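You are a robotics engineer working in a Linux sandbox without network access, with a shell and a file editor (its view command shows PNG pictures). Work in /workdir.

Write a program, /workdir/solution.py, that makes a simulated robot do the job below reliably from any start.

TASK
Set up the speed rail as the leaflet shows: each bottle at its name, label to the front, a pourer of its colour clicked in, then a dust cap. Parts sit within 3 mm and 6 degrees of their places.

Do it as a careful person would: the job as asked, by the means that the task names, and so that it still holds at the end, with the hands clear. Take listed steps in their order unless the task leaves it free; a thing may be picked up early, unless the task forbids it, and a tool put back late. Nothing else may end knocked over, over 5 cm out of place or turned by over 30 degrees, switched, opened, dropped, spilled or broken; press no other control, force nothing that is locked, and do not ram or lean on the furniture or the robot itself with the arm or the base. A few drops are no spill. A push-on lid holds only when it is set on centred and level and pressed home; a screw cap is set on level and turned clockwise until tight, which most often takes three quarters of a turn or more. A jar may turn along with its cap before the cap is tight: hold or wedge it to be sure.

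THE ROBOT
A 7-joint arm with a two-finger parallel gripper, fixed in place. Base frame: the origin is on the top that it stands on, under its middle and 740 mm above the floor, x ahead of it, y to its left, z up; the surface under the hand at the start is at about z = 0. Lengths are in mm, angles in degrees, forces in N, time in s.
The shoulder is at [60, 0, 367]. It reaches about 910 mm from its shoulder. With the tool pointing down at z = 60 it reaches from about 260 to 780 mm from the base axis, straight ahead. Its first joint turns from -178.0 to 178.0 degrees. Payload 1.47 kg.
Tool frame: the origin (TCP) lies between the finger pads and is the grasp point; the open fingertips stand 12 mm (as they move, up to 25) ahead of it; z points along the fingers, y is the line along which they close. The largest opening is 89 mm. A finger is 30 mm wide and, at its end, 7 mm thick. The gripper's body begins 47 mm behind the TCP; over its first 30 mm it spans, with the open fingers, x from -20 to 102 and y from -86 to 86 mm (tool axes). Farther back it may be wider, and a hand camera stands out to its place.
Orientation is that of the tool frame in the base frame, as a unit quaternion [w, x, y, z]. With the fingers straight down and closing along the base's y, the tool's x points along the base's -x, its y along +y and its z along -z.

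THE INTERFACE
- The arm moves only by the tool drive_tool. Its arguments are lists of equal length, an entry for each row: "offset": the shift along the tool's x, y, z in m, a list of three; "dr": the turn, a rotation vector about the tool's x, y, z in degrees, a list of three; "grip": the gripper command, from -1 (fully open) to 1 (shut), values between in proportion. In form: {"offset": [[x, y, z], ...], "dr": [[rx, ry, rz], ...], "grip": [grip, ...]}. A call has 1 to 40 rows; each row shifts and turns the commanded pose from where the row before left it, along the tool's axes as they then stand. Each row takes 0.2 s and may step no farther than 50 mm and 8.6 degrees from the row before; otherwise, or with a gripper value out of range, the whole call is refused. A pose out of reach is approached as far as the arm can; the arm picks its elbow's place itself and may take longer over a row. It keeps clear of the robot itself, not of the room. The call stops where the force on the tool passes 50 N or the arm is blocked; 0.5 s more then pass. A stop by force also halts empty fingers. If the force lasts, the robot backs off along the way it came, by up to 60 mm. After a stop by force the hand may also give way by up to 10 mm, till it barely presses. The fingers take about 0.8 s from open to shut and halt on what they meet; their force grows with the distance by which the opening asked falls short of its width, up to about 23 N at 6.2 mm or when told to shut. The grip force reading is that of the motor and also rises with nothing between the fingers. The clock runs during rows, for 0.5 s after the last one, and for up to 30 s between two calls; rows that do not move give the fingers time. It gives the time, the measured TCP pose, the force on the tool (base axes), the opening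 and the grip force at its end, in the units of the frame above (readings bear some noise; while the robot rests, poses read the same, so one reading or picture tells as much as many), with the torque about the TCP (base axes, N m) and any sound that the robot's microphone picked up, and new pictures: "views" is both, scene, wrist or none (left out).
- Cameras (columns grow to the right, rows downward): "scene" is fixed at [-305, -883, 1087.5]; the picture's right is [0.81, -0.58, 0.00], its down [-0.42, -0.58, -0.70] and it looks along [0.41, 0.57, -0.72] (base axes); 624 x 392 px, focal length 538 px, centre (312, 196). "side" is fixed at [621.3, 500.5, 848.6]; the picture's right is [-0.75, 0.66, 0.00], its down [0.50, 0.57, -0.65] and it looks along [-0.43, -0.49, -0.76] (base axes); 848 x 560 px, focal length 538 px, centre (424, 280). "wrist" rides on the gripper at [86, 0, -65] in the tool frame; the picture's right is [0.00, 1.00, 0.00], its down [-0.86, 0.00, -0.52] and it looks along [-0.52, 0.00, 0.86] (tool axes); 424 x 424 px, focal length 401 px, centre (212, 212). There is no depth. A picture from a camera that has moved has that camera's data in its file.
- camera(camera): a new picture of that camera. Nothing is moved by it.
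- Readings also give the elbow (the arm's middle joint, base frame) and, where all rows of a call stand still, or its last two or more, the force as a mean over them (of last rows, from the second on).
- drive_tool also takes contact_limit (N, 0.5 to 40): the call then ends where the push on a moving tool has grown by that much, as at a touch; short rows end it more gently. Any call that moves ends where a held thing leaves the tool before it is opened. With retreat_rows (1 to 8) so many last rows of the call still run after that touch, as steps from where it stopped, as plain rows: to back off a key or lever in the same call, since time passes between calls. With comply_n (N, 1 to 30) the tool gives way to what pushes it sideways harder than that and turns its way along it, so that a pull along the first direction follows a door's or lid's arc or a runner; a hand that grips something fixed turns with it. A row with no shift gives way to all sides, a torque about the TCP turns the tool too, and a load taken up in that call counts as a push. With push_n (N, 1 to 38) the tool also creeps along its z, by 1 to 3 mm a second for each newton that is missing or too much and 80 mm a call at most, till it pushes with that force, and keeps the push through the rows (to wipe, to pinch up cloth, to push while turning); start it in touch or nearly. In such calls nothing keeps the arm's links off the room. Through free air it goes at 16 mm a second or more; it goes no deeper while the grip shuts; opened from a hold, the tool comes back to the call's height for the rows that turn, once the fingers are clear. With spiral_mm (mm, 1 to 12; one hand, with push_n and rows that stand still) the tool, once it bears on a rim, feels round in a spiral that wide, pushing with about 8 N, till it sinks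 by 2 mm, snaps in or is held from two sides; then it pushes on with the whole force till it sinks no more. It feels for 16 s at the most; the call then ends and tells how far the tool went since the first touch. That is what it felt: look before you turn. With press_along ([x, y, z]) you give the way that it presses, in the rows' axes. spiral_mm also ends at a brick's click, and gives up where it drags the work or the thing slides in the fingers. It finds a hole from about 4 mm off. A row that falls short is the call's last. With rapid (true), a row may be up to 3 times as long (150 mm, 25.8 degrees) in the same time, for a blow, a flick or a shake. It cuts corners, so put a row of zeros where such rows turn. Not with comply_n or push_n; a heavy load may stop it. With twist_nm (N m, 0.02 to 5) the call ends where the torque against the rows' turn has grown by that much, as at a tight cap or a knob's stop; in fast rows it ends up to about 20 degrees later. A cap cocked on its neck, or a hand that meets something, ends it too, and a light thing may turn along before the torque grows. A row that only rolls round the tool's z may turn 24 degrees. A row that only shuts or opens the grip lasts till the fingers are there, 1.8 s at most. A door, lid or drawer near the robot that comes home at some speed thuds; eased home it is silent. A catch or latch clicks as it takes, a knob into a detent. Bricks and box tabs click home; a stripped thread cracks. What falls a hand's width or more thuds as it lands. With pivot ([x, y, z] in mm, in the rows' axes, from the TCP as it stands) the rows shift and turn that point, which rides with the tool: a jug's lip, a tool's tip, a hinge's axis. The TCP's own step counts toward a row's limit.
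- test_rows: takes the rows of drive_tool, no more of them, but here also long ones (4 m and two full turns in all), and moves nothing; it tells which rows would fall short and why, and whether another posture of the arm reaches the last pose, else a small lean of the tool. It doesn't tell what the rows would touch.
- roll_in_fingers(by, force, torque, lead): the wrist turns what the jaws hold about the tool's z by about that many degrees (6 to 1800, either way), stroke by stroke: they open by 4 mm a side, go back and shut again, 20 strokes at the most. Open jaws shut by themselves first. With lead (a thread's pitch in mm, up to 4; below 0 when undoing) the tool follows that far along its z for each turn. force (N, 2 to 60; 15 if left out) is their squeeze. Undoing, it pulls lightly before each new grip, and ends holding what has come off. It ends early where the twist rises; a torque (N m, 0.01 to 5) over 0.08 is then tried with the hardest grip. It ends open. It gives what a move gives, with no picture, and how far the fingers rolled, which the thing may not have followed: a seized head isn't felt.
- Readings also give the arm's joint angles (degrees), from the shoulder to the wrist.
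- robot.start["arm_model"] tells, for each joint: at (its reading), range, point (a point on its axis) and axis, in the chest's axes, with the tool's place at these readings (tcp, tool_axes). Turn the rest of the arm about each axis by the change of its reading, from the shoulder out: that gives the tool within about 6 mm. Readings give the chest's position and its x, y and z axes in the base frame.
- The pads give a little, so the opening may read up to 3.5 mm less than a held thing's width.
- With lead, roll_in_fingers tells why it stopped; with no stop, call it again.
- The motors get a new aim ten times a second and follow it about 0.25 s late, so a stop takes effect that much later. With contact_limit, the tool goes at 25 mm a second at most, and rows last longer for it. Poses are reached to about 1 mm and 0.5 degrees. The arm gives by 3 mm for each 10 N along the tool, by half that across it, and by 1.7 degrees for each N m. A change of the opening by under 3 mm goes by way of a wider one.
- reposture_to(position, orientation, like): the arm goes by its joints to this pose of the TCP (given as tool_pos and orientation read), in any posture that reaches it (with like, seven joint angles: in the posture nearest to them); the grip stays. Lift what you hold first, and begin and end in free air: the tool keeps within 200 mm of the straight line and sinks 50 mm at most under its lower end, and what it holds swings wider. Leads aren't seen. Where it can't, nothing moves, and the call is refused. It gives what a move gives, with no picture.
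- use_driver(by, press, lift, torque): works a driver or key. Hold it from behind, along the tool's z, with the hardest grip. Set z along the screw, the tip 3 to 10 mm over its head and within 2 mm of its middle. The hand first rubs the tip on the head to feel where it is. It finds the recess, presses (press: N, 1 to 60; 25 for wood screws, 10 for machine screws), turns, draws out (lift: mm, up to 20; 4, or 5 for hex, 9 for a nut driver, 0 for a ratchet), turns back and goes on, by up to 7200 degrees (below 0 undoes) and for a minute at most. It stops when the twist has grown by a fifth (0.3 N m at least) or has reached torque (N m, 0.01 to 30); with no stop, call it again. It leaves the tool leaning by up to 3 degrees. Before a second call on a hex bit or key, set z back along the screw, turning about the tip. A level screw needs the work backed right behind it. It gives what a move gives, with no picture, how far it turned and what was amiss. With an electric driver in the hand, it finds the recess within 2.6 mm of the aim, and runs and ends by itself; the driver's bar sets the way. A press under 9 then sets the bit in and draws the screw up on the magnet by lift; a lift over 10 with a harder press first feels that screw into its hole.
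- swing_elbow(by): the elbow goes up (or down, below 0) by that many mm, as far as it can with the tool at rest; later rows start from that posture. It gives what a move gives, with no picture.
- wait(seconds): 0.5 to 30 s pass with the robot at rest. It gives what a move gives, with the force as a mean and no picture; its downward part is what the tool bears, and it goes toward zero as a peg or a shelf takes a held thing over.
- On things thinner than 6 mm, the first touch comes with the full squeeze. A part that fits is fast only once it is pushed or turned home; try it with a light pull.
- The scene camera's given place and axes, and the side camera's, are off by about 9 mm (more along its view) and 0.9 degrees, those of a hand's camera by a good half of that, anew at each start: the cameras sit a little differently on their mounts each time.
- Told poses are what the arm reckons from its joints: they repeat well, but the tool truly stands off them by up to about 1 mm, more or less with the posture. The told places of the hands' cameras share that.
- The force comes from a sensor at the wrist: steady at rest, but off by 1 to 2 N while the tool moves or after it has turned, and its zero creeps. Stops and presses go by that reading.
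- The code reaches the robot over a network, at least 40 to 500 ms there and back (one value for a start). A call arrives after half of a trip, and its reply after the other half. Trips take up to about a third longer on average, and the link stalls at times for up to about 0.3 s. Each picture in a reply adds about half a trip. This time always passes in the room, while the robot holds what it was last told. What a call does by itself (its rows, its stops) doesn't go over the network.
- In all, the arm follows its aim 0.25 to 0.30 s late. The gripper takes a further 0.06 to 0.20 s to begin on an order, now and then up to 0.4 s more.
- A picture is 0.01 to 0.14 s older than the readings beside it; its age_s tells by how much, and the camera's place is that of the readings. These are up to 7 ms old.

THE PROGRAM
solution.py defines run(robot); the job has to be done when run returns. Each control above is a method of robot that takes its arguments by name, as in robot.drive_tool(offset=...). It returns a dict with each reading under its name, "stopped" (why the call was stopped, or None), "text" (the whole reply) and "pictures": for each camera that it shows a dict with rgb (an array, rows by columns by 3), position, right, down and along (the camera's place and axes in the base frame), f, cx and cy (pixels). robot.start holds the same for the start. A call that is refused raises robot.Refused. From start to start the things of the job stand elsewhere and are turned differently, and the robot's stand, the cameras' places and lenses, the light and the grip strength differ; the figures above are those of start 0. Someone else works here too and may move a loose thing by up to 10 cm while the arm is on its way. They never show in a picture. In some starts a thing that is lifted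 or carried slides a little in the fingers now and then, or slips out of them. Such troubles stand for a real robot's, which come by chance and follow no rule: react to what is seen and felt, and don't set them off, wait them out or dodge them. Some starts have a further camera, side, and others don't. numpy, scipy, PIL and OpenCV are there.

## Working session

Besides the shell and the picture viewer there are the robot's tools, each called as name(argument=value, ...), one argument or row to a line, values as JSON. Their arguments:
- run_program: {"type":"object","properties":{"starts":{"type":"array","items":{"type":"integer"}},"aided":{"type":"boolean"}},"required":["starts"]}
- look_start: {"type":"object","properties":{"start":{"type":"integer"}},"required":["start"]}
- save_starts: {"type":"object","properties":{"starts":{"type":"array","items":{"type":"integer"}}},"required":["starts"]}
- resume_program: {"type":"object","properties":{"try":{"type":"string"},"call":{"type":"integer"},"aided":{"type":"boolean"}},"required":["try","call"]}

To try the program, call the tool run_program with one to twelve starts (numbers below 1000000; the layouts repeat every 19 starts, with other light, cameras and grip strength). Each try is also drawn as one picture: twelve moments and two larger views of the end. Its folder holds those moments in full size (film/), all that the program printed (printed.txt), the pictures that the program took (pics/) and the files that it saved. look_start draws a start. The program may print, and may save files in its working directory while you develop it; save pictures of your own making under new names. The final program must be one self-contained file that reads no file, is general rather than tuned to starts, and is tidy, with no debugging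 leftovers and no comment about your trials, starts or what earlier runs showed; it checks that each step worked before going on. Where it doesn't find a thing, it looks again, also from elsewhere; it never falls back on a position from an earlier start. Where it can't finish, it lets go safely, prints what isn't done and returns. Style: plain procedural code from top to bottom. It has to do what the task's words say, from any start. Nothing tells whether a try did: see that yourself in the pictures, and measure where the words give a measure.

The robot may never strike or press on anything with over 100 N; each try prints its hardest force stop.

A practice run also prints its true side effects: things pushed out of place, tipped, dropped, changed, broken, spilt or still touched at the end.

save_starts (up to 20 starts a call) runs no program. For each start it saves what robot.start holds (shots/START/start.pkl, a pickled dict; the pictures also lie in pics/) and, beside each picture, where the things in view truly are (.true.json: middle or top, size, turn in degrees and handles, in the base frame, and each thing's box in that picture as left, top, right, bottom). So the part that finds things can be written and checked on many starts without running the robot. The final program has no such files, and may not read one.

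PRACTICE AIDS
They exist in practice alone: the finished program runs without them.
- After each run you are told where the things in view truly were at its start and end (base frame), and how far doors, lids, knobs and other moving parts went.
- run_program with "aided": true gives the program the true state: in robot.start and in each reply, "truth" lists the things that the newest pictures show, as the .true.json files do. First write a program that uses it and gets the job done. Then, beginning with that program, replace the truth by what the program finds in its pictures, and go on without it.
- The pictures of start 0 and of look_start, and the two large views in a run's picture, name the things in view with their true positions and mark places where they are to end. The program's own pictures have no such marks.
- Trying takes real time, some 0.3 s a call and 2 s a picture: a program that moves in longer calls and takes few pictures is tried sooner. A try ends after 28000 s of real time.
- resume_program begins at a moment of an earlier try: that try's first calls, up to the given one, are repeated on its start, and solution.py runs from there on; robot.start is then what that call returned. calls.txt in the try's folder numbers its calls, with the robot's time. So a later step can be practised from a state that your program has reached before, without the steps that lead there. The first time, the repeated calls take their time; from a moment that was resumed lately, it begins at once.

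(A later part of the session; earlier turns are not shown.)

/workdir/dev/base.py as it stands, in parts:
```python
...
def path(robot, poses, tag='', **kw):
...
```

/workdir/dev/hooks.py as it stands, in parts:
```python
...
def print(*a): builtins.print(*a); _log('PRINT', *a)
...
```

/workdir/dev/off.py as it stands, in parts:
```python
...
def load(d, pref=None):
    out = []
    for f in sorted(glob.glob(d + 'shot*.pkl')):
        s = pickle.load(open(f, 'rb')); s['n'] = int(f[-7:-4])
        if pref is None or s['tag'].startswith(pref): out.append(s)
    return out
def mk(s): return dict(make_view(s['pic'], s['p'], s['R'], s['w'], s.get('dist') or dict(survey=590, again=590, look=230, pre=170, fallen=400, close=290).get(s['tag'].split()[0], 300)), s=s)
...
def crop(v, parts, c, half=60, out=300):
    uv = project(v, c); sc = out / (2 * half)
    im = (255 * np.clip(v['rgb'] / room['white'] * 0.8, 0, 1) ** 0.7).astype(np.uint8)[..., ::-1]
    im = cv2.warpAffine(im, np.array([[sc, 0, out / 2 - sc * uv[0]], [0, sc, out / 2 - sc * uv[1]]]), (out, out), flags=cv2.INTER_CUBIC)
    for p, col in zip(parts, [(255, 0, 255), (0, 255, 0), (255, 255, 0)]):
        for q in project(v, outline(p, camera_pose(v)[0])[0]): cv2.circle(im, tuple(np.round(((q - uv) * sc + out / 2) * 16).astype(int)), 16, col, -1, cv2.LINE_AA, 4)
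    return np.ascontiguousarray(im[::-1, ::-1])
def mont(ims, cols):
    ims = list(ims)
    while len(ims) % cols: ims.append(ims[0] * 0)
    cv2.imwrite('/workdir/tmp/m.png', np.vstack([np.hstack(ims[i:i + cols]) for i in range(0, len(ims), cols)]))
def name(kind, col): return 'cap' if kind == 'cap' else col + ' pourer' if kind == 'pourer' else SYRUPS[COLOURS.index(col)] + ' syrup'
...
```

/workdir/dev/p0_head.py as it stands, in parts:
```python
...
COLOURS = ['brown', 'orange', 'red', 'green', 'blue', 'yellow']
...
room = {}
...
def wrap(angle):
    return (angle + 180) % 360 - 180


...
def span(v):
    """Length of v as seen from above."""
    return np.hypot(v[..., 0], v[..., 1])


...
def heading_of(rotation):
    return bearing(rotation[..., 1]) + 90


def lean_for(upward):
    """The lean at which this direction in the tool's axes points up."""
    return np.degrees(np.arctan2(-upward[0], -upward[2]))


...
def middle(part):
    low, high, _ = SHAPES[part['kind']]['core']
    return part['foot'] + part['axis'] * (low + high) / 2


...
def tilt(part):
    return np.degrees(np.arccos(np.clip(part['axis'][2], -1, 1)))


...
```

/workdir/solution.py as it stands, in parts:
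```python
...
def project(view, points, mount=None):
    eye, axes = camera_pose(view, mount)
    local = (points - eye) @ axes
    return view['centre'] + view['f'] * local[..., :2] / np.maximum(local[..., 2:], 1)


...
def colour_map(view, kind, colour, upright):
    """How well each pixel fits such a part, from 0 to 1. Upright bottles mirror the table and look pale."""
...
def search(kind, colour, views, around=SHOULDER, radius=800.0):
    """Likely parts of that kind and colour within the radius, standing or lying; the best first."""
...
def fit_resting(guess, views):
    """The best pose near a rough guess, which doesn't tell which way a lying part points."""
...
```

```bash
cd /workdir; grep -v fit_leaning runs/024_start56/log.txt | awk '$1>=735 && $1<=880' | cut -c1-400; echo; grep -v fit_leaning runs/024_start56/log.txt | awk '$1>=2228' | cut -c1-330
```

```text
  738 c452 INJECT bottle [249.0, 278.2, 239.8]
  738 c452 cola bottle: drop
  740 c455   refine is_seen [v98] brown bottle [250.3, 279.8, 0.2] t0 b0 s0.00/0.12 moved [0.3, 0.3, -5.8]
  742 c457   refine is_seen [v99] brown bottle [250.1, 279.2, 8.7] t0 b0 s0.26/0.16 moved [0.1, -0.3, 2.7]
  745 c460   refine is_seen [v100] brown bottle [250.0, 279.4, 1.8] t0 b0 s0.07/0.09 moved [0.0, -0.1, -4.2]
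  745 c460 is_seen [, brown bottle [250.0, 279.5, 6.0] t0 b0 s0.00/0.00, 0] -> False
  745 c460 > survey [, 0]
  759 c474   CROSS False [[-40.7, -41.3, -0.8, 130.8, -0.7, 62.8, 0.4], [186.5, -347.7, 520.0], h-70/l-28, [-40.7, -41.3, -0.8, 130.8, -0.7, 62.8, 0.4]]
  762 c478 parts [brown bottle [287.0, 281.3, 9.0] t0 b0 s0.77/0.40, orange pourer [409.5, 513.9, 2.2] t0 b0 s0.84/0.92, red pourer [307.6, 577.7, 2.1] t0 b0 s0.83/0.91, green pourer [331.2, -291.0, 2.5] t0 b0 s0.91/0.93, blue pourer [211.4, -395.0, 6.2] t70 b-113 s0.91/0.86, yellow pourer [358.3, 545.6, 2.7] t0 b0 s0.84/0.84, black cap [267.1, 531.8, 12.1] t0 b0 s0.93/0.96, black cap [318.6, -341
  794 c485 > survey [, 1]
  812 c502 parts [orange pourer [410.8, 512.6, 0.6] t0 b0 s0.51/0.97, red pourer [307.2, 577.4, 1.1] t0 b0 s0.51/0.88, green pourer [331.1, -291.1, 5.4] t0 b0 s0.84/0.89, blue pourer [211.2, -394.9, 7.6] t68 b-113 s0.89/0.81, black cap [318.3, -341.6, 12.5] t0 b0 s0.91/0.96, black cap [267.4, 531.3, 12.5] t0 b0 s0.89/0.95, black cap [330.5, 500.0, 12.5] t0 b0 s0.86/0.97, black cap [363.9, 474.4, 1
  812 c502 > survey [, 2]
  848 c518 parts [brown bottle [286.3, 283.5, 42.0] t0 b-29 s0.73/0.86, orange pourer [408.8, 513.6, 6.8] t0 b0 s0.84/0.92, red pourer [307.1, 577.9, 3.2] t0 b0 s0.84/0.91, green pourer [331.8, -290.7, 2.4] t0 b0 s0.91/0.92, blue pourer [211.8, -394.9, 5.0] t68 b-112 s0.88/0.86, yellow pourer [357.9, 546.0, 3.4] t0 b0 s0.85/0.89, black cap [319.4, -341.7, 12.3] t0 b0 s0.89/0.97, black cap [266.7, 
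  872 c525 locate [, bottle, 0] -> [None, []]
  872 c525 PRINT cola bottle: the hand can't find it
  872 c525 > fit_part [, bottle, 0]
  872 c525 > survey [, 0]

 2231 c1335   ! [308.2, -83.9, 274.1] off 0.4 [5, -24, -18, 146, -11, 74, -8] [0.4, 0.5, -0.5] w 28.1  thud 
 2231 c1335 INJECT cap [308.2, -83.9, 274.1]
 2231 c1335 lemon cap: drop
 2234 c1337 > survey [, 0]
 2239 c1341   CROSS False [[-95.3, -41.4, -1.8, 131.0, -1.8, 62.4, 1.4], [186.5, -347.7, 520.0], h-70/l-28, [-95.3, -41.4, -1.8, 131.0, -1.8, 62.4, 1.4]]
 2251 c1355 parts [brown bottle [356.3, 432.5, 26.0] t92 b148 s0.91/0.84, black cap [330.0, 500.9, 11.7] t0 b0 s0.81/0.97, black cap [363.4, 475.2, 11.9] t0 b0 s0.82/0.96, black cap [194.7, -366.1, 10.6] t90 b73 s0.57/0.73, black cap [210.9, -390.2, 9.3] t90 b82 s0.48/0.86, brown pourer [214.3, -263.5, 2.9] t0 b0 s0.89/0.84]
 2272 c1362 > survey [, 1]
 2292 c1381 parts [brown bottle [357.5, 431.8, 24.9] t92 b148 s0.91/0.83, black cap [331.3, 500.1, 11.3] t0 b0 s0.79/0.99, black cap [210.1, -390.1, 10.0] t90 b82 s0.48/0.86, black cap [197.7, -367.8, 19.3] t90 b87 s0.58/0.70, brown pourer [214.3, -263.5, 2.9] t0 b0 s0.89/0.84]
 2316 c1388 > survey [, 2]
 2328 c1402   CROSS False [[-53.0, -36.3, -1.1, 142.4, -0.4, 32.1, -0.1], [121.2, -435.7, 480.0], h-82/l-42, [-53.0, -36.3, -1.1, 142.4, -0.4, 32.1, -0.1]]
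 2332 c1406 parts [brown bottle [356.7, 433.1, 25.4] t92 b149 s0.87/0.78, black cap [330.1, 500.9, 11.5] t0 b0 s0.75/0.99, black cap [363.7, 475.3, 11.9] t0 b0 s0.72/0.96, black cap [194.5, -366.1, 11.2] t90 b77 s0.66/0.75, black cap [210.1, -390.1, 10.0] t90 b82 s0.48/0.86, brown pourer [214.3, -263.5, 2.9] t0 b0 s0.89/0.84]
 2370 c1426 locate [, cap, 5] -> [black cap [195.1, -365.3, 8.5] t64 b80 s0.66/0.93, [v408, v409]]
 2377 c1432 plan_transfer [black cap [201.5, -328.9, 26.3] t116 b-100 s0.66/0.93, 5] -> None
 2377 c1432 plan_rearranging [black cap [201.5, -328.9, 26.3] t116 b-100 s0.66/0.93] -> [[[201.0, -331.6, 45.3], h-100/l15], 18.5, 0.0, False]
 2382 c1435   refine pick_up [v413] black cap [201.7, -330.0, 26.3] t116 b-100 s0.48/0.92 moved [0.3, -1.1, 0.0]
 2388 c1438 > set_down [, [165.2, -509.5, 44.5], h-170/l15]
 2396 c1441   ! [164.4, -508.8, 45.8] off 8.3 [-76, 39, -6, 112, 36, 33, 57] [-0.4, -0.2, 0.5] w 18.0 stopped in row 14: the force on the tool changed by as much as was ask  
 2399 c1443 let_go [] -> black cap [167.6, -508.3, 27.0] t117 b-170 s0.67/0.89
 2399 c1443 > survey [, 0]
 2405 c1447   CROSS False [[-95.4, -41.4, -1.7, 130.8, -1.8, 62.7, 1.6], [186.5, -347.7, 520.0], h-70/l-28, [-95.4, -41.4, -1.7, 130.8, -1.8, 62.7, 1.6]]
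 2416 c1461 parts [brown bottle [356.4, 432.5, 26.4] t92 b148 s0.92/0.83, black cap [137.5, -509.5, 9.6] t91 b11 s0.93/0.88, black cap [330.1, 500.6, 12.4] t0 b0 s0.83/0.98, black cap [363.5, 475.0, 12.4] t0 b0 s0.81/0.97, black cap [215.2, -390.7, 9.2] t90 b82 s0.76/0.89, brown pourer [214.3, -263.5, 2.9] t0 b0 s0.89/0.84]
 2435 c1467 > survey [, 1]
 2453 c1485 parts [brown bottle [357.4, 431.4, 29.0] t92 b148 s0.90/0.84, black cap [136.9, -509.4, 8.8] t90 b11 s0.92/0.92, black cap [331.0, 499.5, 14.8] t0 b0 s0.81/0.97, black cap [214.8, -390.7, 9.8] t91 b82 s0.75/0.90, brown pourer [214.3, -263.5, 2.9] t0 b0 s0.89/0.84]
 2475 c1491 > survey [, 2]
 2487 c1504   CROSS False [[-53.0, -36.5, -0.8, 142.5, -0.8, 32.2, 0.6], [121.2, -435.7, 480.0], h-82/l-42, [-53.0, -36.5, -0.8, 142.5, -0.8, 32.2, 0.6]]
 2491 c1508 parts [brown bottle [356.5, 433.2, 25.2] t91 b148 s0.87/0.79, black cap [137.3, -509.6, 10.3] t91 b11 s0.92/0.97, black cap [330.2, 501.1, 11.8] t0 b0 s0.76/0.98, black cap [363.7, 475.5, 11.5] t0 b0 s0.72/0.96, black cap [215.3, -391.1, 9.4] t89 b82 s0.68/0.95, brown pourer [214.3, -263.5, 2.9] t0 b0 s0.89/0.84]
 2526 c1526 locate [, cap, 5] -> [black cap [214.6, -391.3, 9.5] t90 b82 s0.67/0.94, [v446, v447]]
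 2528 c1528 plan_transfer [black cap [220.4, -350.7, 9.8] t90 b-98 s0.67/0.94, 5] -> [[[216.5, -378.1, 31.8], h82/l-36], 18.5, -3.6]
 2539 c1535   refine pick_up [v449] black cap [219.9, -351.4, 9.8] t90 b-98 s0.54/1.00 moved [-0.5, -0.7, 0.0]
 2555 c1545   refine hover [v450] black cap [225.3, -79.5, 219.6] t1 b-4 s0.28/1.00 moved [0.2, -0.1, -0.1]
 2555 c1545   refine hover [v450] yellow pourer [223.5, -79.4, 142.0] t0 b0 s0.77/0.90 moved [-1.6, 0.2, 0.0]
 2560 c1548   ! [244.9, -80.9, 202.9] off 2.5 [-39, 8, 25, 137, -10, 87, -2] [0.4, 0.1, 0.8] w 18.5 stopped in row 14: the force on the tool changed by as much as was ask  
 2560 c1548 lower_to [, -2, 3] -> True
 2563 c1550 let_go [] -> black cap [223.6, -79.7, 175.0] t0 b-100 s0.28/1.00
 2563 c1551 is_seen [, black cap [223.5, -79.4, 174.0] t0 b0 s0.28/1.00, 5] -> True
 2563 c1551 > fit_part [, cap, 3]
 2563 c1551 > survey [, 0]
 2568 c1555   CROSS False [[-95.1, -41.2, -2.0, 130.6, -1.8, 63.0, 1.5], [186.5, -347.7, 520.0], h-70/l-28, [-95.1, -41.2, -2.0, 130.6, -1.8, 63.0, 1.5]]
 2580 c1569 parts [brown bottle [356.5, 432.5, 26.8] t92 b148 s0.91/0.80, black cap [137.2, -509.5, 9.1] t91 b11 s0.93/0.87, black cap [363.5, 475.0, 12.7] t0 b0 s0.81/0.97, black cap [330.1, 500.7, 12.7] t0 b0 s0.79/0.98, brown pourer [214.3, -263.5, 2.9] t0 b0 s0.89/0.84]
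 2602 c1575 > survey [, 1]
 2620 c1592 parts [brown bottle [356.7, 432.0, 27.0] t92 b148 s0.90/0.84, black cap [136.7, -509.4, 9.3] t90 b11 s0.93/0.92, black cap [330.5, 500.2, 13.0] t0 b0 s0.78/0.98, brown pourer [214.3, -263.5, 2.9] t0 b0 s0.89/0.84]
 2643 c1598 > survey [, 2]
 2656 c1611   CROSS False [[-52.8, -36.5, -1.1, 142.6, -0.9, 32.2, 0.7], [121.2, -435.7, 480.0], h-82/l-42, [-52.8, -36.5, -1.1, 142.6, -0.9, 32.2, 0.7]]
 2660 c1615 parts [brown bottle [356.5, 433.1, 25.7] t92 b148 s0.87/0.78, black cap [137.2, -509.7, 10.3] t91 b11 s0.92/0.99, black cap [330.1, 501.1, 11.9] t0 b0 s0.75/0.99, black cap [363.9, 475.7, 9.8] t0 b0 s0.74/0.94, brown pourer [214.3, -263.5, 2.9] t0 b0 s0.89/0.84]
 2698 c1633 locate [, cap, 3] -> [black cap [136.9, -509.8, 9.6] t89 b11 s0.82/0.93, [v484, v485]]
 2704 c1637 plan_transfer [black cap [177.2, -502.3, 10.5] t91 b-169 s0.82/0.93, 3] -> [[[153.6, -506.7, 32.2], h11/l-27], 18.5, -3.6]
 2710 c1641   refine pick_up [v487] black cap [176.5, -502.4, 10.5] t91 b-169 s0.72/0.95 moved [-0.7, -0.1, -0.0]
 2718 c1645   ! [250.8, -438.3, 219.4] off 1.0 [-83, 8, 12, 126, 19, 43, -94] [0.3, -0.2, 0.1] w 0.0 stopped in row 8: the held thing left the tool; the commanded pose is  thud, thud 
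 2718 c1645 PRINT lime cap: the cap slipped out of the fingers
 2720 c1647 > survey [, 0]
 2726 c1651   CROSS False [[-95.5, -41.5, -1.5, 130.9, -2.0, 62.6, 1.6], [186.5, -347.7, 520.0], h-70/l-28, [-95.5, -41.5, -1.5, 130.9, -2.0, 62.6, 1.6]]
 2737 c1665 parts [brown bottle [356.6, 432.6, 25.7] t92 b148 s0.91/0.83, black cap [466.5, -504.3, 10.5] t88 b12 s0.89/0.95, black cap [330.2, 500.8, 12.2] t0 b0 s0.83/0.98, black cap [363.7, 475.1, 12.2] t0 b0 s0.81/0.96, brown pourer [214.3, -263.5, 2.9] t0 b0 s0.89/0.84]
 2760 c1672 > survey [, 1]
 2779 c1690 parts [brown bottle [357.1, 432.0, 27.1] t92 b148 s0.91/0.83, black cap [330.7, 500.2, 12.8] t0 b0 s0.79/0.98, black cap [466.5, -504.3, 10.5] t88 b12 s0.89/0.95, brown pourer [214.3, -263.5, 2.9] t0 b0 s0.89/0.84]
 2801 c1697 > survey [, 2]
 2815 c1711   CROSS False [[-53.0, -36.6, -1.0, 142.9, -0.9, 31.5, 0.5], [121.2, -435.7, 480.0], h-82/l-42, [-53.0, -36.6, -1.0, 142.9, -0.9, 31.5, 0.5]]
 2820 c1715 parts [brown bottle [356.4, 433.6, 26.3] t92 b149 s0.87/0.73, black cap [467.4, -504.6, 9.5] t90 b11 s0.91/0.91, black cap [329.6, 501.1, 13.0] t0 b0 s0.77/0.88, black cap [363.5, 475.8, 12.4] t0 b0 s0.71/0.95, brown pourer [214.3, -263.5, 2.9] t0 b0 s0.89/0.84]
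 2859 c1735 locate [, cap, 3] -> [black cap [466.6, -504.9, 10.1] t88 b11 s0.68/0.96, [v520, v521]]
 2868 c1740 plan_transfer [black cap [466.6, -504.9, 10.1] t88 b11 s0.68/0.96, 3] -> None
 2868 c1740 plan_rearranging [black cap [466.6, -504.9, 10.1] t88 b11 s0.68/0.96] -> [[[486.2, -501.1, 28.9], h-169/l-0], 18.5, 0.0, False]
 2873 c1743   refine pick_up [v523] black cap [466.8, -504.6, 10.1] t88 b11 s0.87/0.85 moved [0.1, 0.3, -0.0]
 2879 c1746 > set_down [, [501.5, -274.7, 28.5], h60/l-0]
 2896 c1754   ! [501.5, -275.2, 29.4] off 7.9 [-36, 40, 4, 114, -7, 25, -86] [0.0, 0.0, 0.3] w 18.0 stopped in row 15: the force on the tool changed by as much as was ask  
 2898 c1756 let_go [] -> black cap [511.3, -258.3, 10.1] t87 b-120 s0.82/0.91
 2898 c1756 > survey [, 0]
 2905 c1760   CROSS False [[-96.7, -41.7, -0.9, 131.2, -0.9, 62.4, 0.8], [186.5, -347.7, 520.0], h-70/l-28, [-96.7, -41.7, -0.9, 131.2, -0.9, 62.4, 0.8]]
 2916 c1774 parts [brown bottle [356.5, 432.5, 26.3] t92 b148 s0.91/0.82, black cap [363.6, 475.0, 12.2] t0 b0 s0.82/0.97, black cap [330.2, 500.7, 12.2] t0 b0 s0.81/0.98, black cap [493.9, -293.0, 10.3] t90 b60 s0.90/0.87, brown pourer [214.3, -263.5, 2.9] t0 b0 s0.89/0.84]
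 2938 c1781 > survey [, 1]
 2945 c1786   ! [179.3, 466.1, 449.2] off 3.3 [80, -6, -4, 105, 0, 72, 0] [0.2, 0.3, 0.1] w 88.3   
 2947 c1787   ! [172.6, 465.2, 450.7] off 3.6 [80, -6, -4, 106, 0, 72, 0] [0.1, 0.5, 0.0] w 88.3   
 2957 c1800 parts [brown bottle [356.9, 432.0, 27.2] t92 b148 s0.90/0.83, black cap [330.6, 500.2, 12.9] t0 b0 s0.79/0.97, black cap [493.4, -293.6, 9.2] t90 b60 s0.79/0.93, brown pourer [214.3, -263.5, 2.9] t0 b0 s0.89/0.84]
 2981 c1807 > survey [, 2]
 2993 c1821   CROSS False [[-53.1, -36.5, -0.9, 142.5, -0.8, 32.2, 0.5], [121.2, -435.7, 480.0], h-82/l-42, [-53.1, -36.5, -0.9, 142.5, -0.8, 32.2, 0.5]]
 2997 c1825 parts [brown bottle [356.4, 433.3, 25.7] t92 b149 s0.88/0.80, black cap [494.1, -293.2, 9.6] t91 b60 s0.87/0.95, black cap [329.9, 501.2, 10.8] t0 b0 s0.78/0.92, black cap [363.5, 475.6, 11.8] t0 b0 s0.73/0.92, brown pourer [214.3, -263.5, 2.9] t0 b0 s0.89/0.84]
 3036 c1845 locate [, cap, 3] -> [black cap [493.4, -293.5, 9.6] t91 b60 s0.73/0.93, [v556, v557]]
 3041 c1849 plan_transfer [black cap [513.6, -257.8, 8.6] t89 b-120 s0.73/0.93, 3] -> [[[501.8, -278.6, 31.7], h60/l-27], 18.5, -3.6]
 3052 c1857   refine pick_up [v559] black cap [514.0, -259.0, 8.6] t89 b-120 s0.66/1.00 moved [0.4, -1.2, 0.0]
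 3069 c1867   refine hover [v560] black cap [233.1, 63.5, 220.4] t1 b-2 s0.28/0.92 moved [-0.5, -0.2, -0.4]
 3069 c1867   refine hover [v560] green pourer [231.5, 63.9, 142.0] t0 b0 s0.81/0.85 moved [-1.9, 0.1, 0.0]
 3074 c1870   ! [254.3, 62.2, 200.8] off 3.3 [6, 14, 0, 133, 8, 91, 5] [0.5, 0.1, 1.1] w 18.7 stopped in row 14: the force on the tool changed by as much as was ask  
 3074 c1870 lower_to [, -2, 3] -> True
 3076 c1872 let_go [] -> black cap [232.0, 63.3, 175.1] t0 b175 s0.28/0.92
 3076 c1873 is_seen [, black cap [231.5, 63.9, 174.0] t0 b0 s0.28/0.92, 3] -> True
 3076 c1873 > fit_part [, cap, 1]
 3076 c1873 > survey [, 0]
 3089 c1887   CROSS False [[-40.9, -41.6, -0.8, 131.1, -0.8, 62.4, 0.7], [186.5, -347.7, 520.0], h-70/l-28, [-40.9, -41.6, -0.8, 131.1, -0.8, 62.4, 0.7]]
 3094 c1891 parts [brown bottle [356.9, 432.4, 26.1] t92 b148 s0.92/0.83, black cap [330.7, 500.6, 12.2] t0 b0 s0.86/0.98, black cap [364.1, 474.8, 12.3] t0 b0 s0.81/0.95, brown pourer [214.3, -263.5, 2.9] t0 b0 s0.89/0.84]
 3117 c1897 > survey [, 1]
 3133 c1914 parts [brown bottle [356.8, 431.9, 26.4] t92 b148 s0.91/0.83, black cap [330.5, 500.2, 12.6] t0 b0 s0.79/0.97, brown pourer [214.3, -263.5, 2.9] t0 b0 s0.89/0.84]
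 3156 c1920 > survey [, 2]
 3169 c1933   CROSS False [[-52.9, -36.6, -0.8, 142.6, -1.0, 32.0, 1.1], [121.2, -435.7, 480.0], h-82/l-42, [-52.9, -36.6, -0.8, 142.6, -1.0, 32.0, 1.1]]
 3174 c1937 parts [brown bottle [356.7, 432.8, 26.8] t91 b148 s0.87/0.77, black cap [330.2, 501.0, 13.1] t0 b0 s0.76/0.99, black cap [363.6, 475.4, 12.9] t0 b0 s0.70/0.96, brown pourer [214.3, -263.5, 2.9] t0 b0 s0.89/0.84]
 3200 c1948 locate [, cap, 1] -> [None, []]
 3200 c1948 PRINT orange cap: the hand can't find it
 3200 c1948 > fit_part [, cap, 1]
 3200 c1948 > survey [, 0]
 3213 c1961   CROSS False [[-40.7, -41.6, -0.7, 131.0, -1.0, 62.5, 0.7], [186.5, -347.7, 520.0], h-70/l-28, [-40.7, -41.6, -0.7, 131.0, -1.0, 62.5, 0.7]]
 3217 c1965 parts [brown bottle [356.6, 432.3, 26.4] t92 b148 s0.92/0.83, black cap [330.3, 500.6, 12.0] t0 b0 s0.81/0.98, black cap [363.7, 474.9, 12.1] t0 b0 s0.82/0.96, brown pourer [214.3, -263.5, 2.9] t0 b0 s0.89/0.84]
 3240 c1971 > survey [, 1]
 3257 c1988 parts [brown bottle [357.0, 431.7, 27.5] t92 b148 s0.90/0.84, black cap [330.6, 499.9, 13.5] t0 b0 s0.80/0.99, brown pourer [214.3, -263.5, 2.9] t0 b0 s0.89/0.84]
 3280 c1994 > survey [, 2]
 3294 c2007   CROSS False [[-53.0, -36.4, -0.8, 142.6, -0.8, 31.9, 0.7], [121.2, -435.7, 480.0], h-82/l-42, [-53.0, -36.4, -0.8, 142.6, -0.8, 31.9, 0.7]]
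 3298 c2011 parts [brown bottle [356.5, 432.6, 26.6] t92 b148 s0.88/0.77, black cap [330.3, 501.1, 12.3] t0 b0 s0.77/0.99, black cap [363.7, 475.4, 12.3] t0 b0 s0.70/0.95, brown pourer [214.3, -263.5, 2.9] t0 b0 s0.89/0.84]
 3324 c2022 locate [, cap, 1] -> [None, []]
 3324 c2022 PRINT orange cap: the hand can't find it
 3326 c2023 PRINT Not done: cola bottle, cola pourer, berry pourer, cola cap, orange cap, berry cap
```

```bash
cd /workdir/dev; cat > t51.py <<'E'
from off import *
d = glob.glob('/workdir/runs/%s*/' % sys.argv[1])[0]
a, b = int(sys.argv[2]), int(sys.argv[3])
for n in range(a, b + 1):
    f = d + 'shot%03d.pkl' % n
    if not os.path.exists(f): break
    s = pickle.load(open(f, 'rb'))
    if s['tag'] != 'survey': print(n, s['tag'], s['call'], np.round(s['p']), 'h%.0f l%.0f' % (wrap(heading_of(s['R'])), lean_for(s['R'][2])), s['dist'])
E
python t51.py 024_start58 289 345; python t51.py 024_start59 294 360; python t51.py 024_start56 98 135;python t51.py 024_start56 560 620
```

```text
289 is_seen 1300 [243. 210. 254.] h-2 l60 160
298 look_at 1321 [333. 203. 167.] h7 l0 260.0
299 look_at 1324 [304. 275. 218.] h77 l0 320.0
300 look_at 1326 [292. 142. 262.] h57 l-0 320.0
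301 look_at 1329 [296.  65. 211.] h-13 l0 260.0
318 look_at 1365 [305. 274. 218.] h76 l0 320.0
319 look_at 1368 [334. 203. 167.] h6 l0 260.0
344 look_at 1420 [307. 275. 219.] h76 l0 320.0
345 look_at 1423 [335. 205. 167.] h6 l0 260.0
294 is_seen 1260 [292. 197. 256.] h-17 l53 160
319 look_at 1314 [112. 764. 207.] h123 l-30 260.0
320 look_at 1318 [ 71. 766. 206.] h53 l-30 260.0
329 look_at 1338 [397. 275. 167.] h26 l-0 260.0
330 look_at 1340 [373. 298. 167.] h66 l-0 260.0
347 look_at 1377 [374. 298. 168.] h66 l0 260.0
348 look_at 1379 [397. 276. 168.] h26 l0 260.0
98 is_seen 455 [250. 279. 295.] h-4 l18 160
99 look_at 457 [343. 335. 254.] h31 l20 272.0
100 look_at 460 [334. 211. 254.] h-39 l20 272.0
109 look_at 481 [362. 276. 266.] h-4 l0 310.0
110 look_at 485 [266. 352. 267.] h106 l0 310.0
127 look_at 521 [266. 355. 300.] h106 l-0 310.0
128 look_at 525 [361. 279. 299.] h-4 l-0 310.0
560 hover 1867 [256.  62. 246.] h-3 l61 150
561 is_seen 1873 [254.  63. 256.] h-3 l60 160
570 look_at 1894 [409. 493. 191.] h22 l-0 260.0
571 look_at 1897 [362. 523. 190.] h92 l0 260.0
580 look_at 1917 [374. 522. 190.] h27 l0 260.0
581 look_at 1920 [325. 548. 190.] h97 l0 260.0
590 look_at 1940 [409. 494. 192.] h22 l0 260.0
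591 look_at 1943 [361. 524. 191.] h93 l0 260.0
592 look_at 1945 [324. 550. 191.] h97 l-0 260.0
593 look_at 1948 [374. 524. 192.] h27 l-0 260.0
602 look_at 1968 [409. 493. 190.] h22 l0 260.0
603 look_at 1971 [362. 524. 190.] h92 l0 260.0
612 look_at 1991 [374. 522. 192.] h26 l-0 260.0
613 look_at 1994 [325. 548. 192.] h97 l0 260.0
```

```bash
cd /workdir; python dev/shots.py 024_start58 4 1 298 299 300 301; cp tmp/m.png tmp/a.png; python dev/shots.py 024_start59 4 1 329 330 319 320; cp tmp/m.png tmp/b.png; python dev/shots.py 024_start56 4 1 109 110 570 571; python -c "
import cv2,numpy as np
cv2.imwrite('tmp/m.png', np.vstack([cv2.imread('tmp/%s.png'%k) for k in 'abm']))"
```

```text
(no output)
```

View /workdir/tmp/m.png

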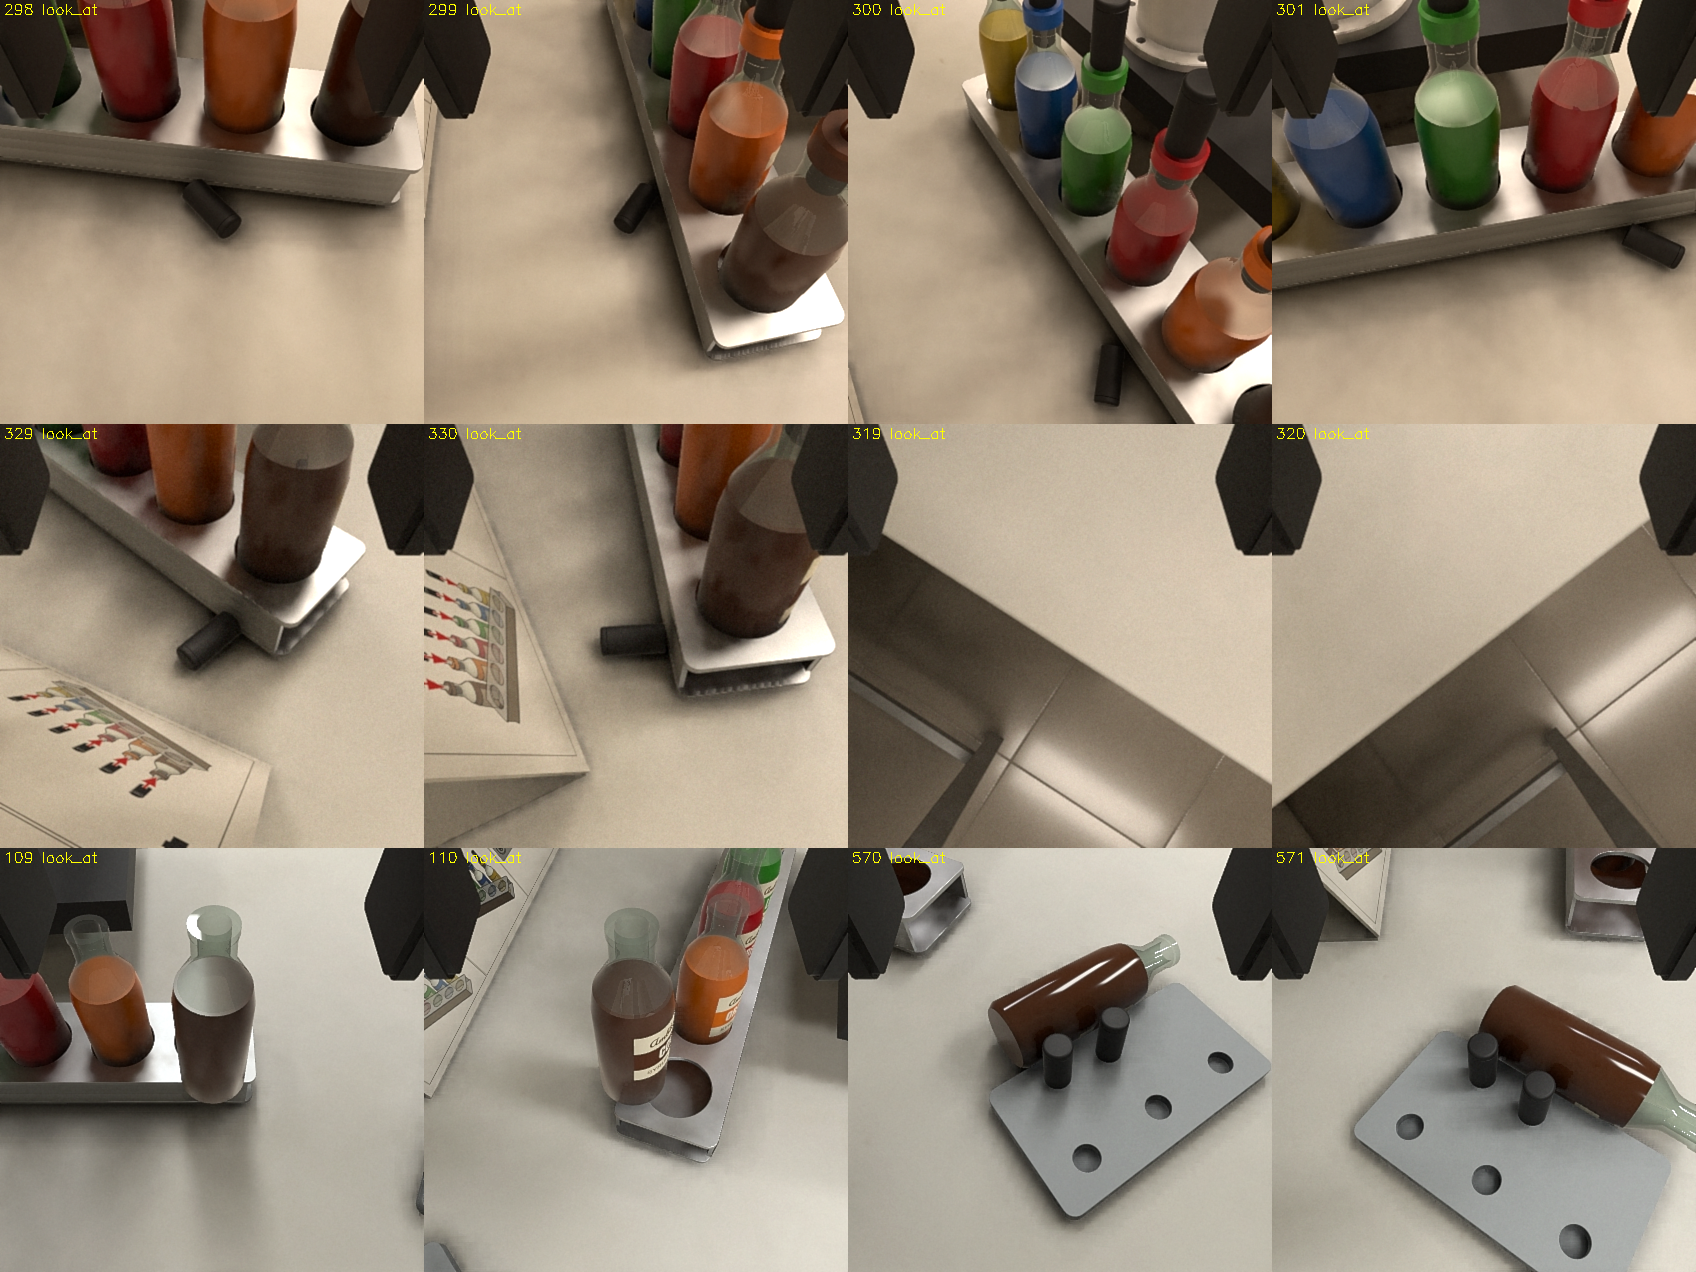

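```bash
cd /workdir/dev; cat > t52.py <<'E'
from off import *
cases = [('024_start58', (298, 299), (285, 197, 9)), ('024_start58', (318, 319), (285, 197, 9)), ('024_start59', (329, 330), (355, 253, 9)), ('024_start56', (570, 571), (364, 475, 32)), ('024_start56', (580, 581), (330, 500, 32))]
ims = []
for r, ns, c in cases:
    d = glob.glob('/workdir/runs/%s*/' % r)[0]
    ss = [pickle.load(open(d + 'shot%03d.pkl' % n, 'rb')) for n in ns]
    room.update(ss[0]['room']); vs = [mk(s) for s in ss]; c = np.array(c, float)
    g = search('cap', 'black', vs, c, 130)
    near = [x for x in g if span(middle(x) - c) < 15]
    print(r, len(g), [(np.round(middle(x)).tolist(), round(tilt(x)), round(x['score'], 2)) for x in near])
    ps = [fit_resting(x, vs) for x in near]
    print('   ', [(np.round(middle(x)).tolist(), round(tilt(x)), round(x['score'], 2), round(x['support'], 2)) for x in ps])
    gs = [p for p in room['loose'] if p['kind'] == 'cap' and span(middle(p) - c) < 15]
    q = [fit_resting(x, vs) for x in gs]
    print('  guess', [(np.round(middle(x)).tolist(), round(tilt(x)), round(x['score'], 2), round(x['support'], 2)) for x in q])
    for v in vs:
        ims.append(crop(v, q, c, 70))
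        m = colour_map(v, 'cap', 'black', False)
        ims.append(crop(dict(v, rgb=np.dstack([m] * 3) * room['white']), [], c, 70))
mont(ims, 4)
E
python t52.py
```

```text
024_start58 40 [([284.0, 206.0, 10.0], 90, np.float32(0.52)), ([288.0, 206.0, 21.0], 90, np.float32(0.42))]
    [([289.0, 207.0, 10.0], 91, np.float32(0.42), np.float32(0.31)), ([285.0, 208.0, 23.0], 88, np.float32(0.34), np.float32(0.27))]
  guess [([285.0, 197.0, 9.0], 90, np.float32(0.44), np.float32(0.85))]
024_start58 40 [([284.0, 209.0, 10.0], 90, np.float32(0.51)), ([288.0, 203.0, 21.0], 90, np.float32(0.44))]
    [([286.0, 207.0, 10.0], 91, np.float32(0.48), np.float32(0.41)), ([287.0, 199.0, 20.0], 90, np.float32(0.36), np.float32(0.42))]
  guess [([287.0, 198.0, 8.0], 106, np.float32(0.43), np.float32(0.54))]
024_start59 40 [([364.0, 259.0, 10.0], 90, np.float32(0.49)), ([361.0, 265.0, 21.0], 90, np.float32(0.45))]
    [([362.0, 260.0, 9.0], 89, np.float32(0.43), np.float32(0.43)), ([359.0, 264.0, 21.0], 91, np.float32(0.38), np.float32(0.55))]
  guess [([354.0, 254.0, 10.0], 91, np.float32(0.33), np.float32(0.94))]
024_start56 35 [([360.0, 465.0, 10.0], 90, np.float32(0.59)), ([363.0, 462.0, 21.0], 90, np.float32(0.56)), ([370.0, 474.0, 22.0], 0, np.float32(0.51)), ([373.0, 478.0, 32.0], 0, np.float32(0.43))]
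    [([362.0, 465.0, 9.0], 90, np.float32(0.54), np.float32(0.37)), ([365.0, 464.0, 22.0], 91, np.float32(0.55), np.float32(0.53)), ([364.0, 475.0, 26.0], 0, np.float32(0.33), np.float32(0.59)), ([364.0, 475.0, 34.0], 0, np.float32(0.3), np.float32(0.94))]
  guess [([364.0, 475.0, 34.0], 0, np.float32(0.3), np.float32(0.94))]
024_start56 27 [([333.0, 490.0, 21.0], 90, np.float32(0.57)), ([336.0, 503.0, 22.0], 0, np.float32(0.5)), ([333.0, 499.0, 32.0], 0, np.float32(0.44)), ([342.0, 503.0, 10.0], 90, np.float32(0.36)), ([342.0, 509.0, 21.0], 90, np.float32(0.34)), ([320.0, 503.0, 10.0], 90, np.float32(0.25))]
    [([332.0, 496.0, 21.0], 89, np.float32(0.34), np.float32(0.41)), ([331.0, 501.0, 25.0], 0, np.float32(0.33), np.float32(0.57)), ([331.0, 500.0, 33.0], 0, np.float32(0.38), np.float32(0.96)), ([340.0, 503.0, 11.0], 91, np.float32(0.32), np.float32(0.31)), ([343.0, 508.0, 21.0], 90, np.float32(0.32), np.float32(0.27)), ([318.0, 502.0, 9.0], 89, np.float32(0.05), np.float32(0.35))]
  guess [([331.0, 500.0, 33.0], 0, np.float32(0.38), np.float32(0.96))]
```

View /workdir/tmp/m.png

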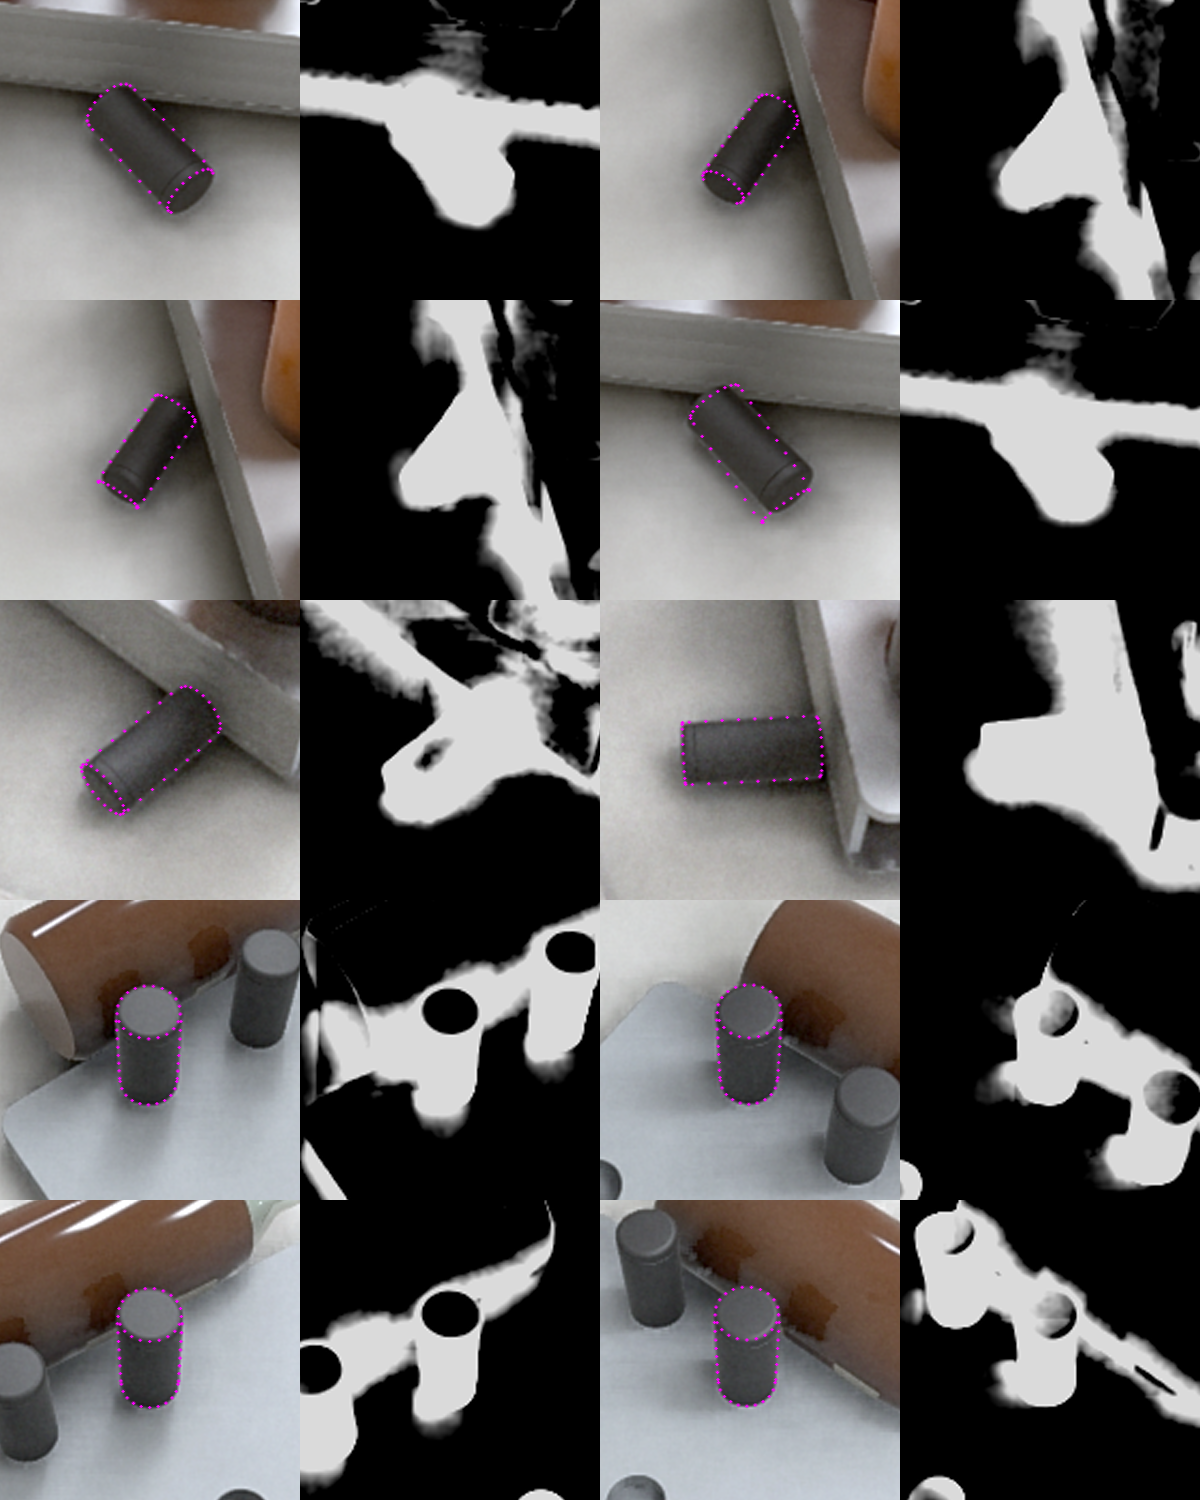

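```bash
cd /workdir/dev; cat t41.py; cat t15.py; ls ../runs | tr '\n' ' '; python - <<'E'
import pickle
s = pickle.load(open('/workdir/runs/024_start58/shot298.pkl','rb'))
print(len(s['truth']))
for t in s['truth']:
    if 'cap' in t['name']: print(t)
E
```

```text
from off import *
import re
# regression on all close looks of lying parts: error of find against truth
def cases(kinds):
    for d in sorted(glob.glob('/workdir/runs/0[12]*_*/')):
        if not os.path.exists(d+'log.txt') or d.split('/')[-2][:3]<'013': continue
        last=None
        for line in open(d+'log.txt'):
            m=re.search(r'locate \[, (\w+), \d\] -> \[(\w+) \w+ \[(.*?)\] t(\d+) .*\[v(\d+), v(\d+)',line)
            if m and int(m[4])>30 and m[1] in kinds:
                S=[pickle.load(open(d+'shot%03d.pkl'%int(n),'rb')) for n in m.groups()[4:]]
                foot=np.array(eval('['+m[3]+']'))
                T=[t for t in tr(S[0],name(m[1],m[2]))] if S[0]['truth'] else []
                t=min(T,key=lambda t:span(np.array(t['centre'])-foot),default=None)
                key=(m[1],m[2],tuple(np.round(foot/8)))
                if key==last: continue
                last=key
                yield d.split('/')[-2],int(m[5]),m[1],m[2],S,foot,t
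if __name__=='__main__':
  ims=[]
  for d,n,kind,col,S,foot,t in cases(sys.argv[1:]):
    room.update(trays=[]); room.update(S[0]['room']); V=[mk(s) for s in S]
    g=min([p for p in room['loose'] if (p['kind'],p['colour'])==(kind,col)],key=lambda p:span(middle(p)-foot))
    f=find(kind,col,V,middle(g),130)
    p=min(f,key=lambda p:span(middle(p)-middle(g)),default=None)
    if p is None: print(d,n,kind,col,'NONE'); continue
    c=p['foot']+p['axis']*H[kind]/2
    e=c-np.array(t['centre']) if t else np.zeros(3)
    bad=np.linalg.norm(e)>4 or p['support']<0.6
    print(d,n,col,kind,'t%.0f/%s'%(tilt(p),t and t['tilt']),'%.2f %.2f'%(p['score'],p['support']),e if t else '','BAD'*int(bad))
    if bad: ims+=[crop(v,[p],middle(p),110 if kind=='bottle' else 70,220) for v in V]
  if ims: mont(ims,6)
from off import *
# replay of the close looks of locate: merits of what find gives
import re
res={}; ims=[]
for d in sorted(glob.glob('/workdir/runs/%s*/'%sys.argv[1])):
    if d.endswith(('012_start19/','012_start24/')): continue
    sh=load(d); room.update(sh[-1]['room'])
    for a,b in zip(sh,sh[1:]):
        if a['tag']==b['tag']=='look_at' and a['n']>13:
            vs=[mk(a),mk(b)]
            for g in a['room']['loose']:
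                if all(np.abs(project(v,middle(g),np.zeros(6))-212).max()<8 for v in vs):
                    f=find(g['kind'],g['colour'],vs,middle(g),40)
                    if not f or merit(f[0])<0.58 and g['kind']!='bottle':
                        print('LOW',d,a['n'],g['kind'],g['colour'],[(round(p['score'],2),round(p['support'],2)) for p in f]); ims+=[crop(v,f[:1],middle(g),70,220) for v in vs]
                    if not f: continue
                    p=min(f,key=lambda p:span(middle(p)-middle(g)))
                    res.setdefault((g['kind'],g['colour']),[]).append([merit(p),p['score'],p['support'],merit(g)])
for k in sorted(res): a=np.array(res[k]); print(k,len(a),'min',a.min(0),'med',np.median(a,0))
if ims: mont(ims,6)
008_start0 008_start11 008_start2 008_start8 009_start12 009_start13 009_start14 009_start16 009_start17 009_start4 009_start6 010_start0 010_start3 010_start7 010_start9 012_start19 012_start21 012_start22 012_start24 012_start30 012_start31 012_start32 012_start35 013_start0 013_start19 013_start21 013_start24 013_start32 013_start35 013_start43 013_start48 014_start19 014_start41 014_start42 014_start44 014_start45 014_start47 017_start19 017_start41 017_start42 017_start44 017_start45 017_start48 022_start50 022_start51 022_start52 022_start53 023_start100 023_start101 023_start102 023_start103 024_start53 024_start54 024_start55 024_start56 024_start58 024_start59 16
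{'name': 'dust cap', 'centre': [210.0, -5.0, 195.0], 'size': [19.0, 19.0, 41.0], 'yaw': -21.0, 'tilt': 0, 'foot_top_z': [174.0, 215.0]}
{'name': 'dust cap', 'centre': [222.0, 211.0, 195.0], 'size': [19.0, 19.0, 41.0], 'yaw': 7.0, 'tilt': 0, 'foot_top_z': [174.0, 215.0]}
{'name': 'dust cap', 'centre': [212.0, 68.0, 195.0], 'size': [19.0, 19.0, 41.0], 'yaw': -173.0, 'tilt': 0, 'foot_top_z': [174.0, 215.0]}
{'name': 'dust cap', 'centre': [207.0, -75.0, 195.0], 'size': [19.0, 19.0, 41.0], 'yaw': -167.0, 'tilt': 0, 'foot_top_z': [174.0, 215.0]}
{'name': 'dust cap', 'centre': [218.0, 142.0, 195.0], 'size': [19.0, 19.0, 41.0], 'yaw': -40.0, 'tilt': 0, 'foot_top_z': [174.0, 215.0]}
{'name': 'dust cap', 'centre': [285.0, 197.0, 9.0], 'size': [19.0, 19.0, 41.0], 'yaw': -44.0, 'tilt': 90, 'foot_top_z': [-4.0, 23.0]}
```

```bash
cd /workdir/dev; cat > mkset.py <<'E'
from off import *
close, surv = [], []
def things(S):
    out = []
    for s in S:
        for t in s['truth'] or []:
            for kind, col in [('cap', 'black')] + [(k, c) for k in ('bottle', 'pourer') for c in COLOURS]:
                if name(kind, col) in t['name'] and 'tray' not in t['name'] and 'centre' in t and -5 < t['centre'][2] < 135:
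                    c = np.array(t['centre'], float)
                    if not any(o[:2] == (kind, col) and np.linalg.norm(o[2] - c) < 10 for o in out): out.append((kind, col, c, t.get('tilt', 0)))
    return out
for d in sorted(glob.glob('/workdir/runs/0*_*/')):
    if d.split('/')[-2][:3] < '013' or not os.path.exists(d + 'log.txt'): continue
    sh = load(d); keys = set()
    if not sh or not sh[0]['truth']: continue
    for i, (a, b) in enumerate(zip(sh, sh[1:])):
        if a['tag'] == b['tag'] == 'look_at' and a['n'] > 13 and sh[i - 1]['tag'] != 'look_at':
            room.update(a['room']); vs = [mk(a), mk(b)]
            for g in a['room']['loose']:
                if all(np.abs(project(v, middle(g), np.zeros(6)) - 212).max() < 8 for v in vs):
                    T = [t for t in things([a, b]) if t[:2] == (g['kind'], g['colour']) and span(t[2] - middle(g)) < 45]
                    t = min(T, key=lambda t: span(t[2] - middle(g)), default=None)
                    close.append((d, (a['n'], b['n']), g, t))
    i = 0
    while i + 8 <= len(sh):
        if all(s['tag'] == 'survey' for s in sh[i:i + 8]):
            T = things(sh[i:i + 8]); key = (round(sh[i]['p'][2], -1), tuple(sorted(tuple(np.round(t[2] / 5)) for t in T if t[3] > 20)))
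            if key not in keys: surv.append((d, tuple(s['n'] for s in sh[i:i + 8]), T, min(sh[-1]['n'], max(sh[i]['n'], 15))))
            keys.add(key); i += 8
        else: i += 1
pickle.dump((close, surv), open('/workdir/tmp/set.pkl', 'wb'))
import collections
print(len(close), len(surv), collections.Counter((c[2]['kind'], c[3] and c[3][3] > 20) for c in close))
E
time python mkset.py
```

```text
614 207 Counter({('cap', False): 161, ('pourer', None): 139, ('pourer', True): 67, ('bottle', True): 65, ('pourer', False): 61, ('bottle', False): 58, ('cap', True): 57, ('cap', None): 6})
real	0m5.571s
user	0m2.849s
sys	0m2.076s
```

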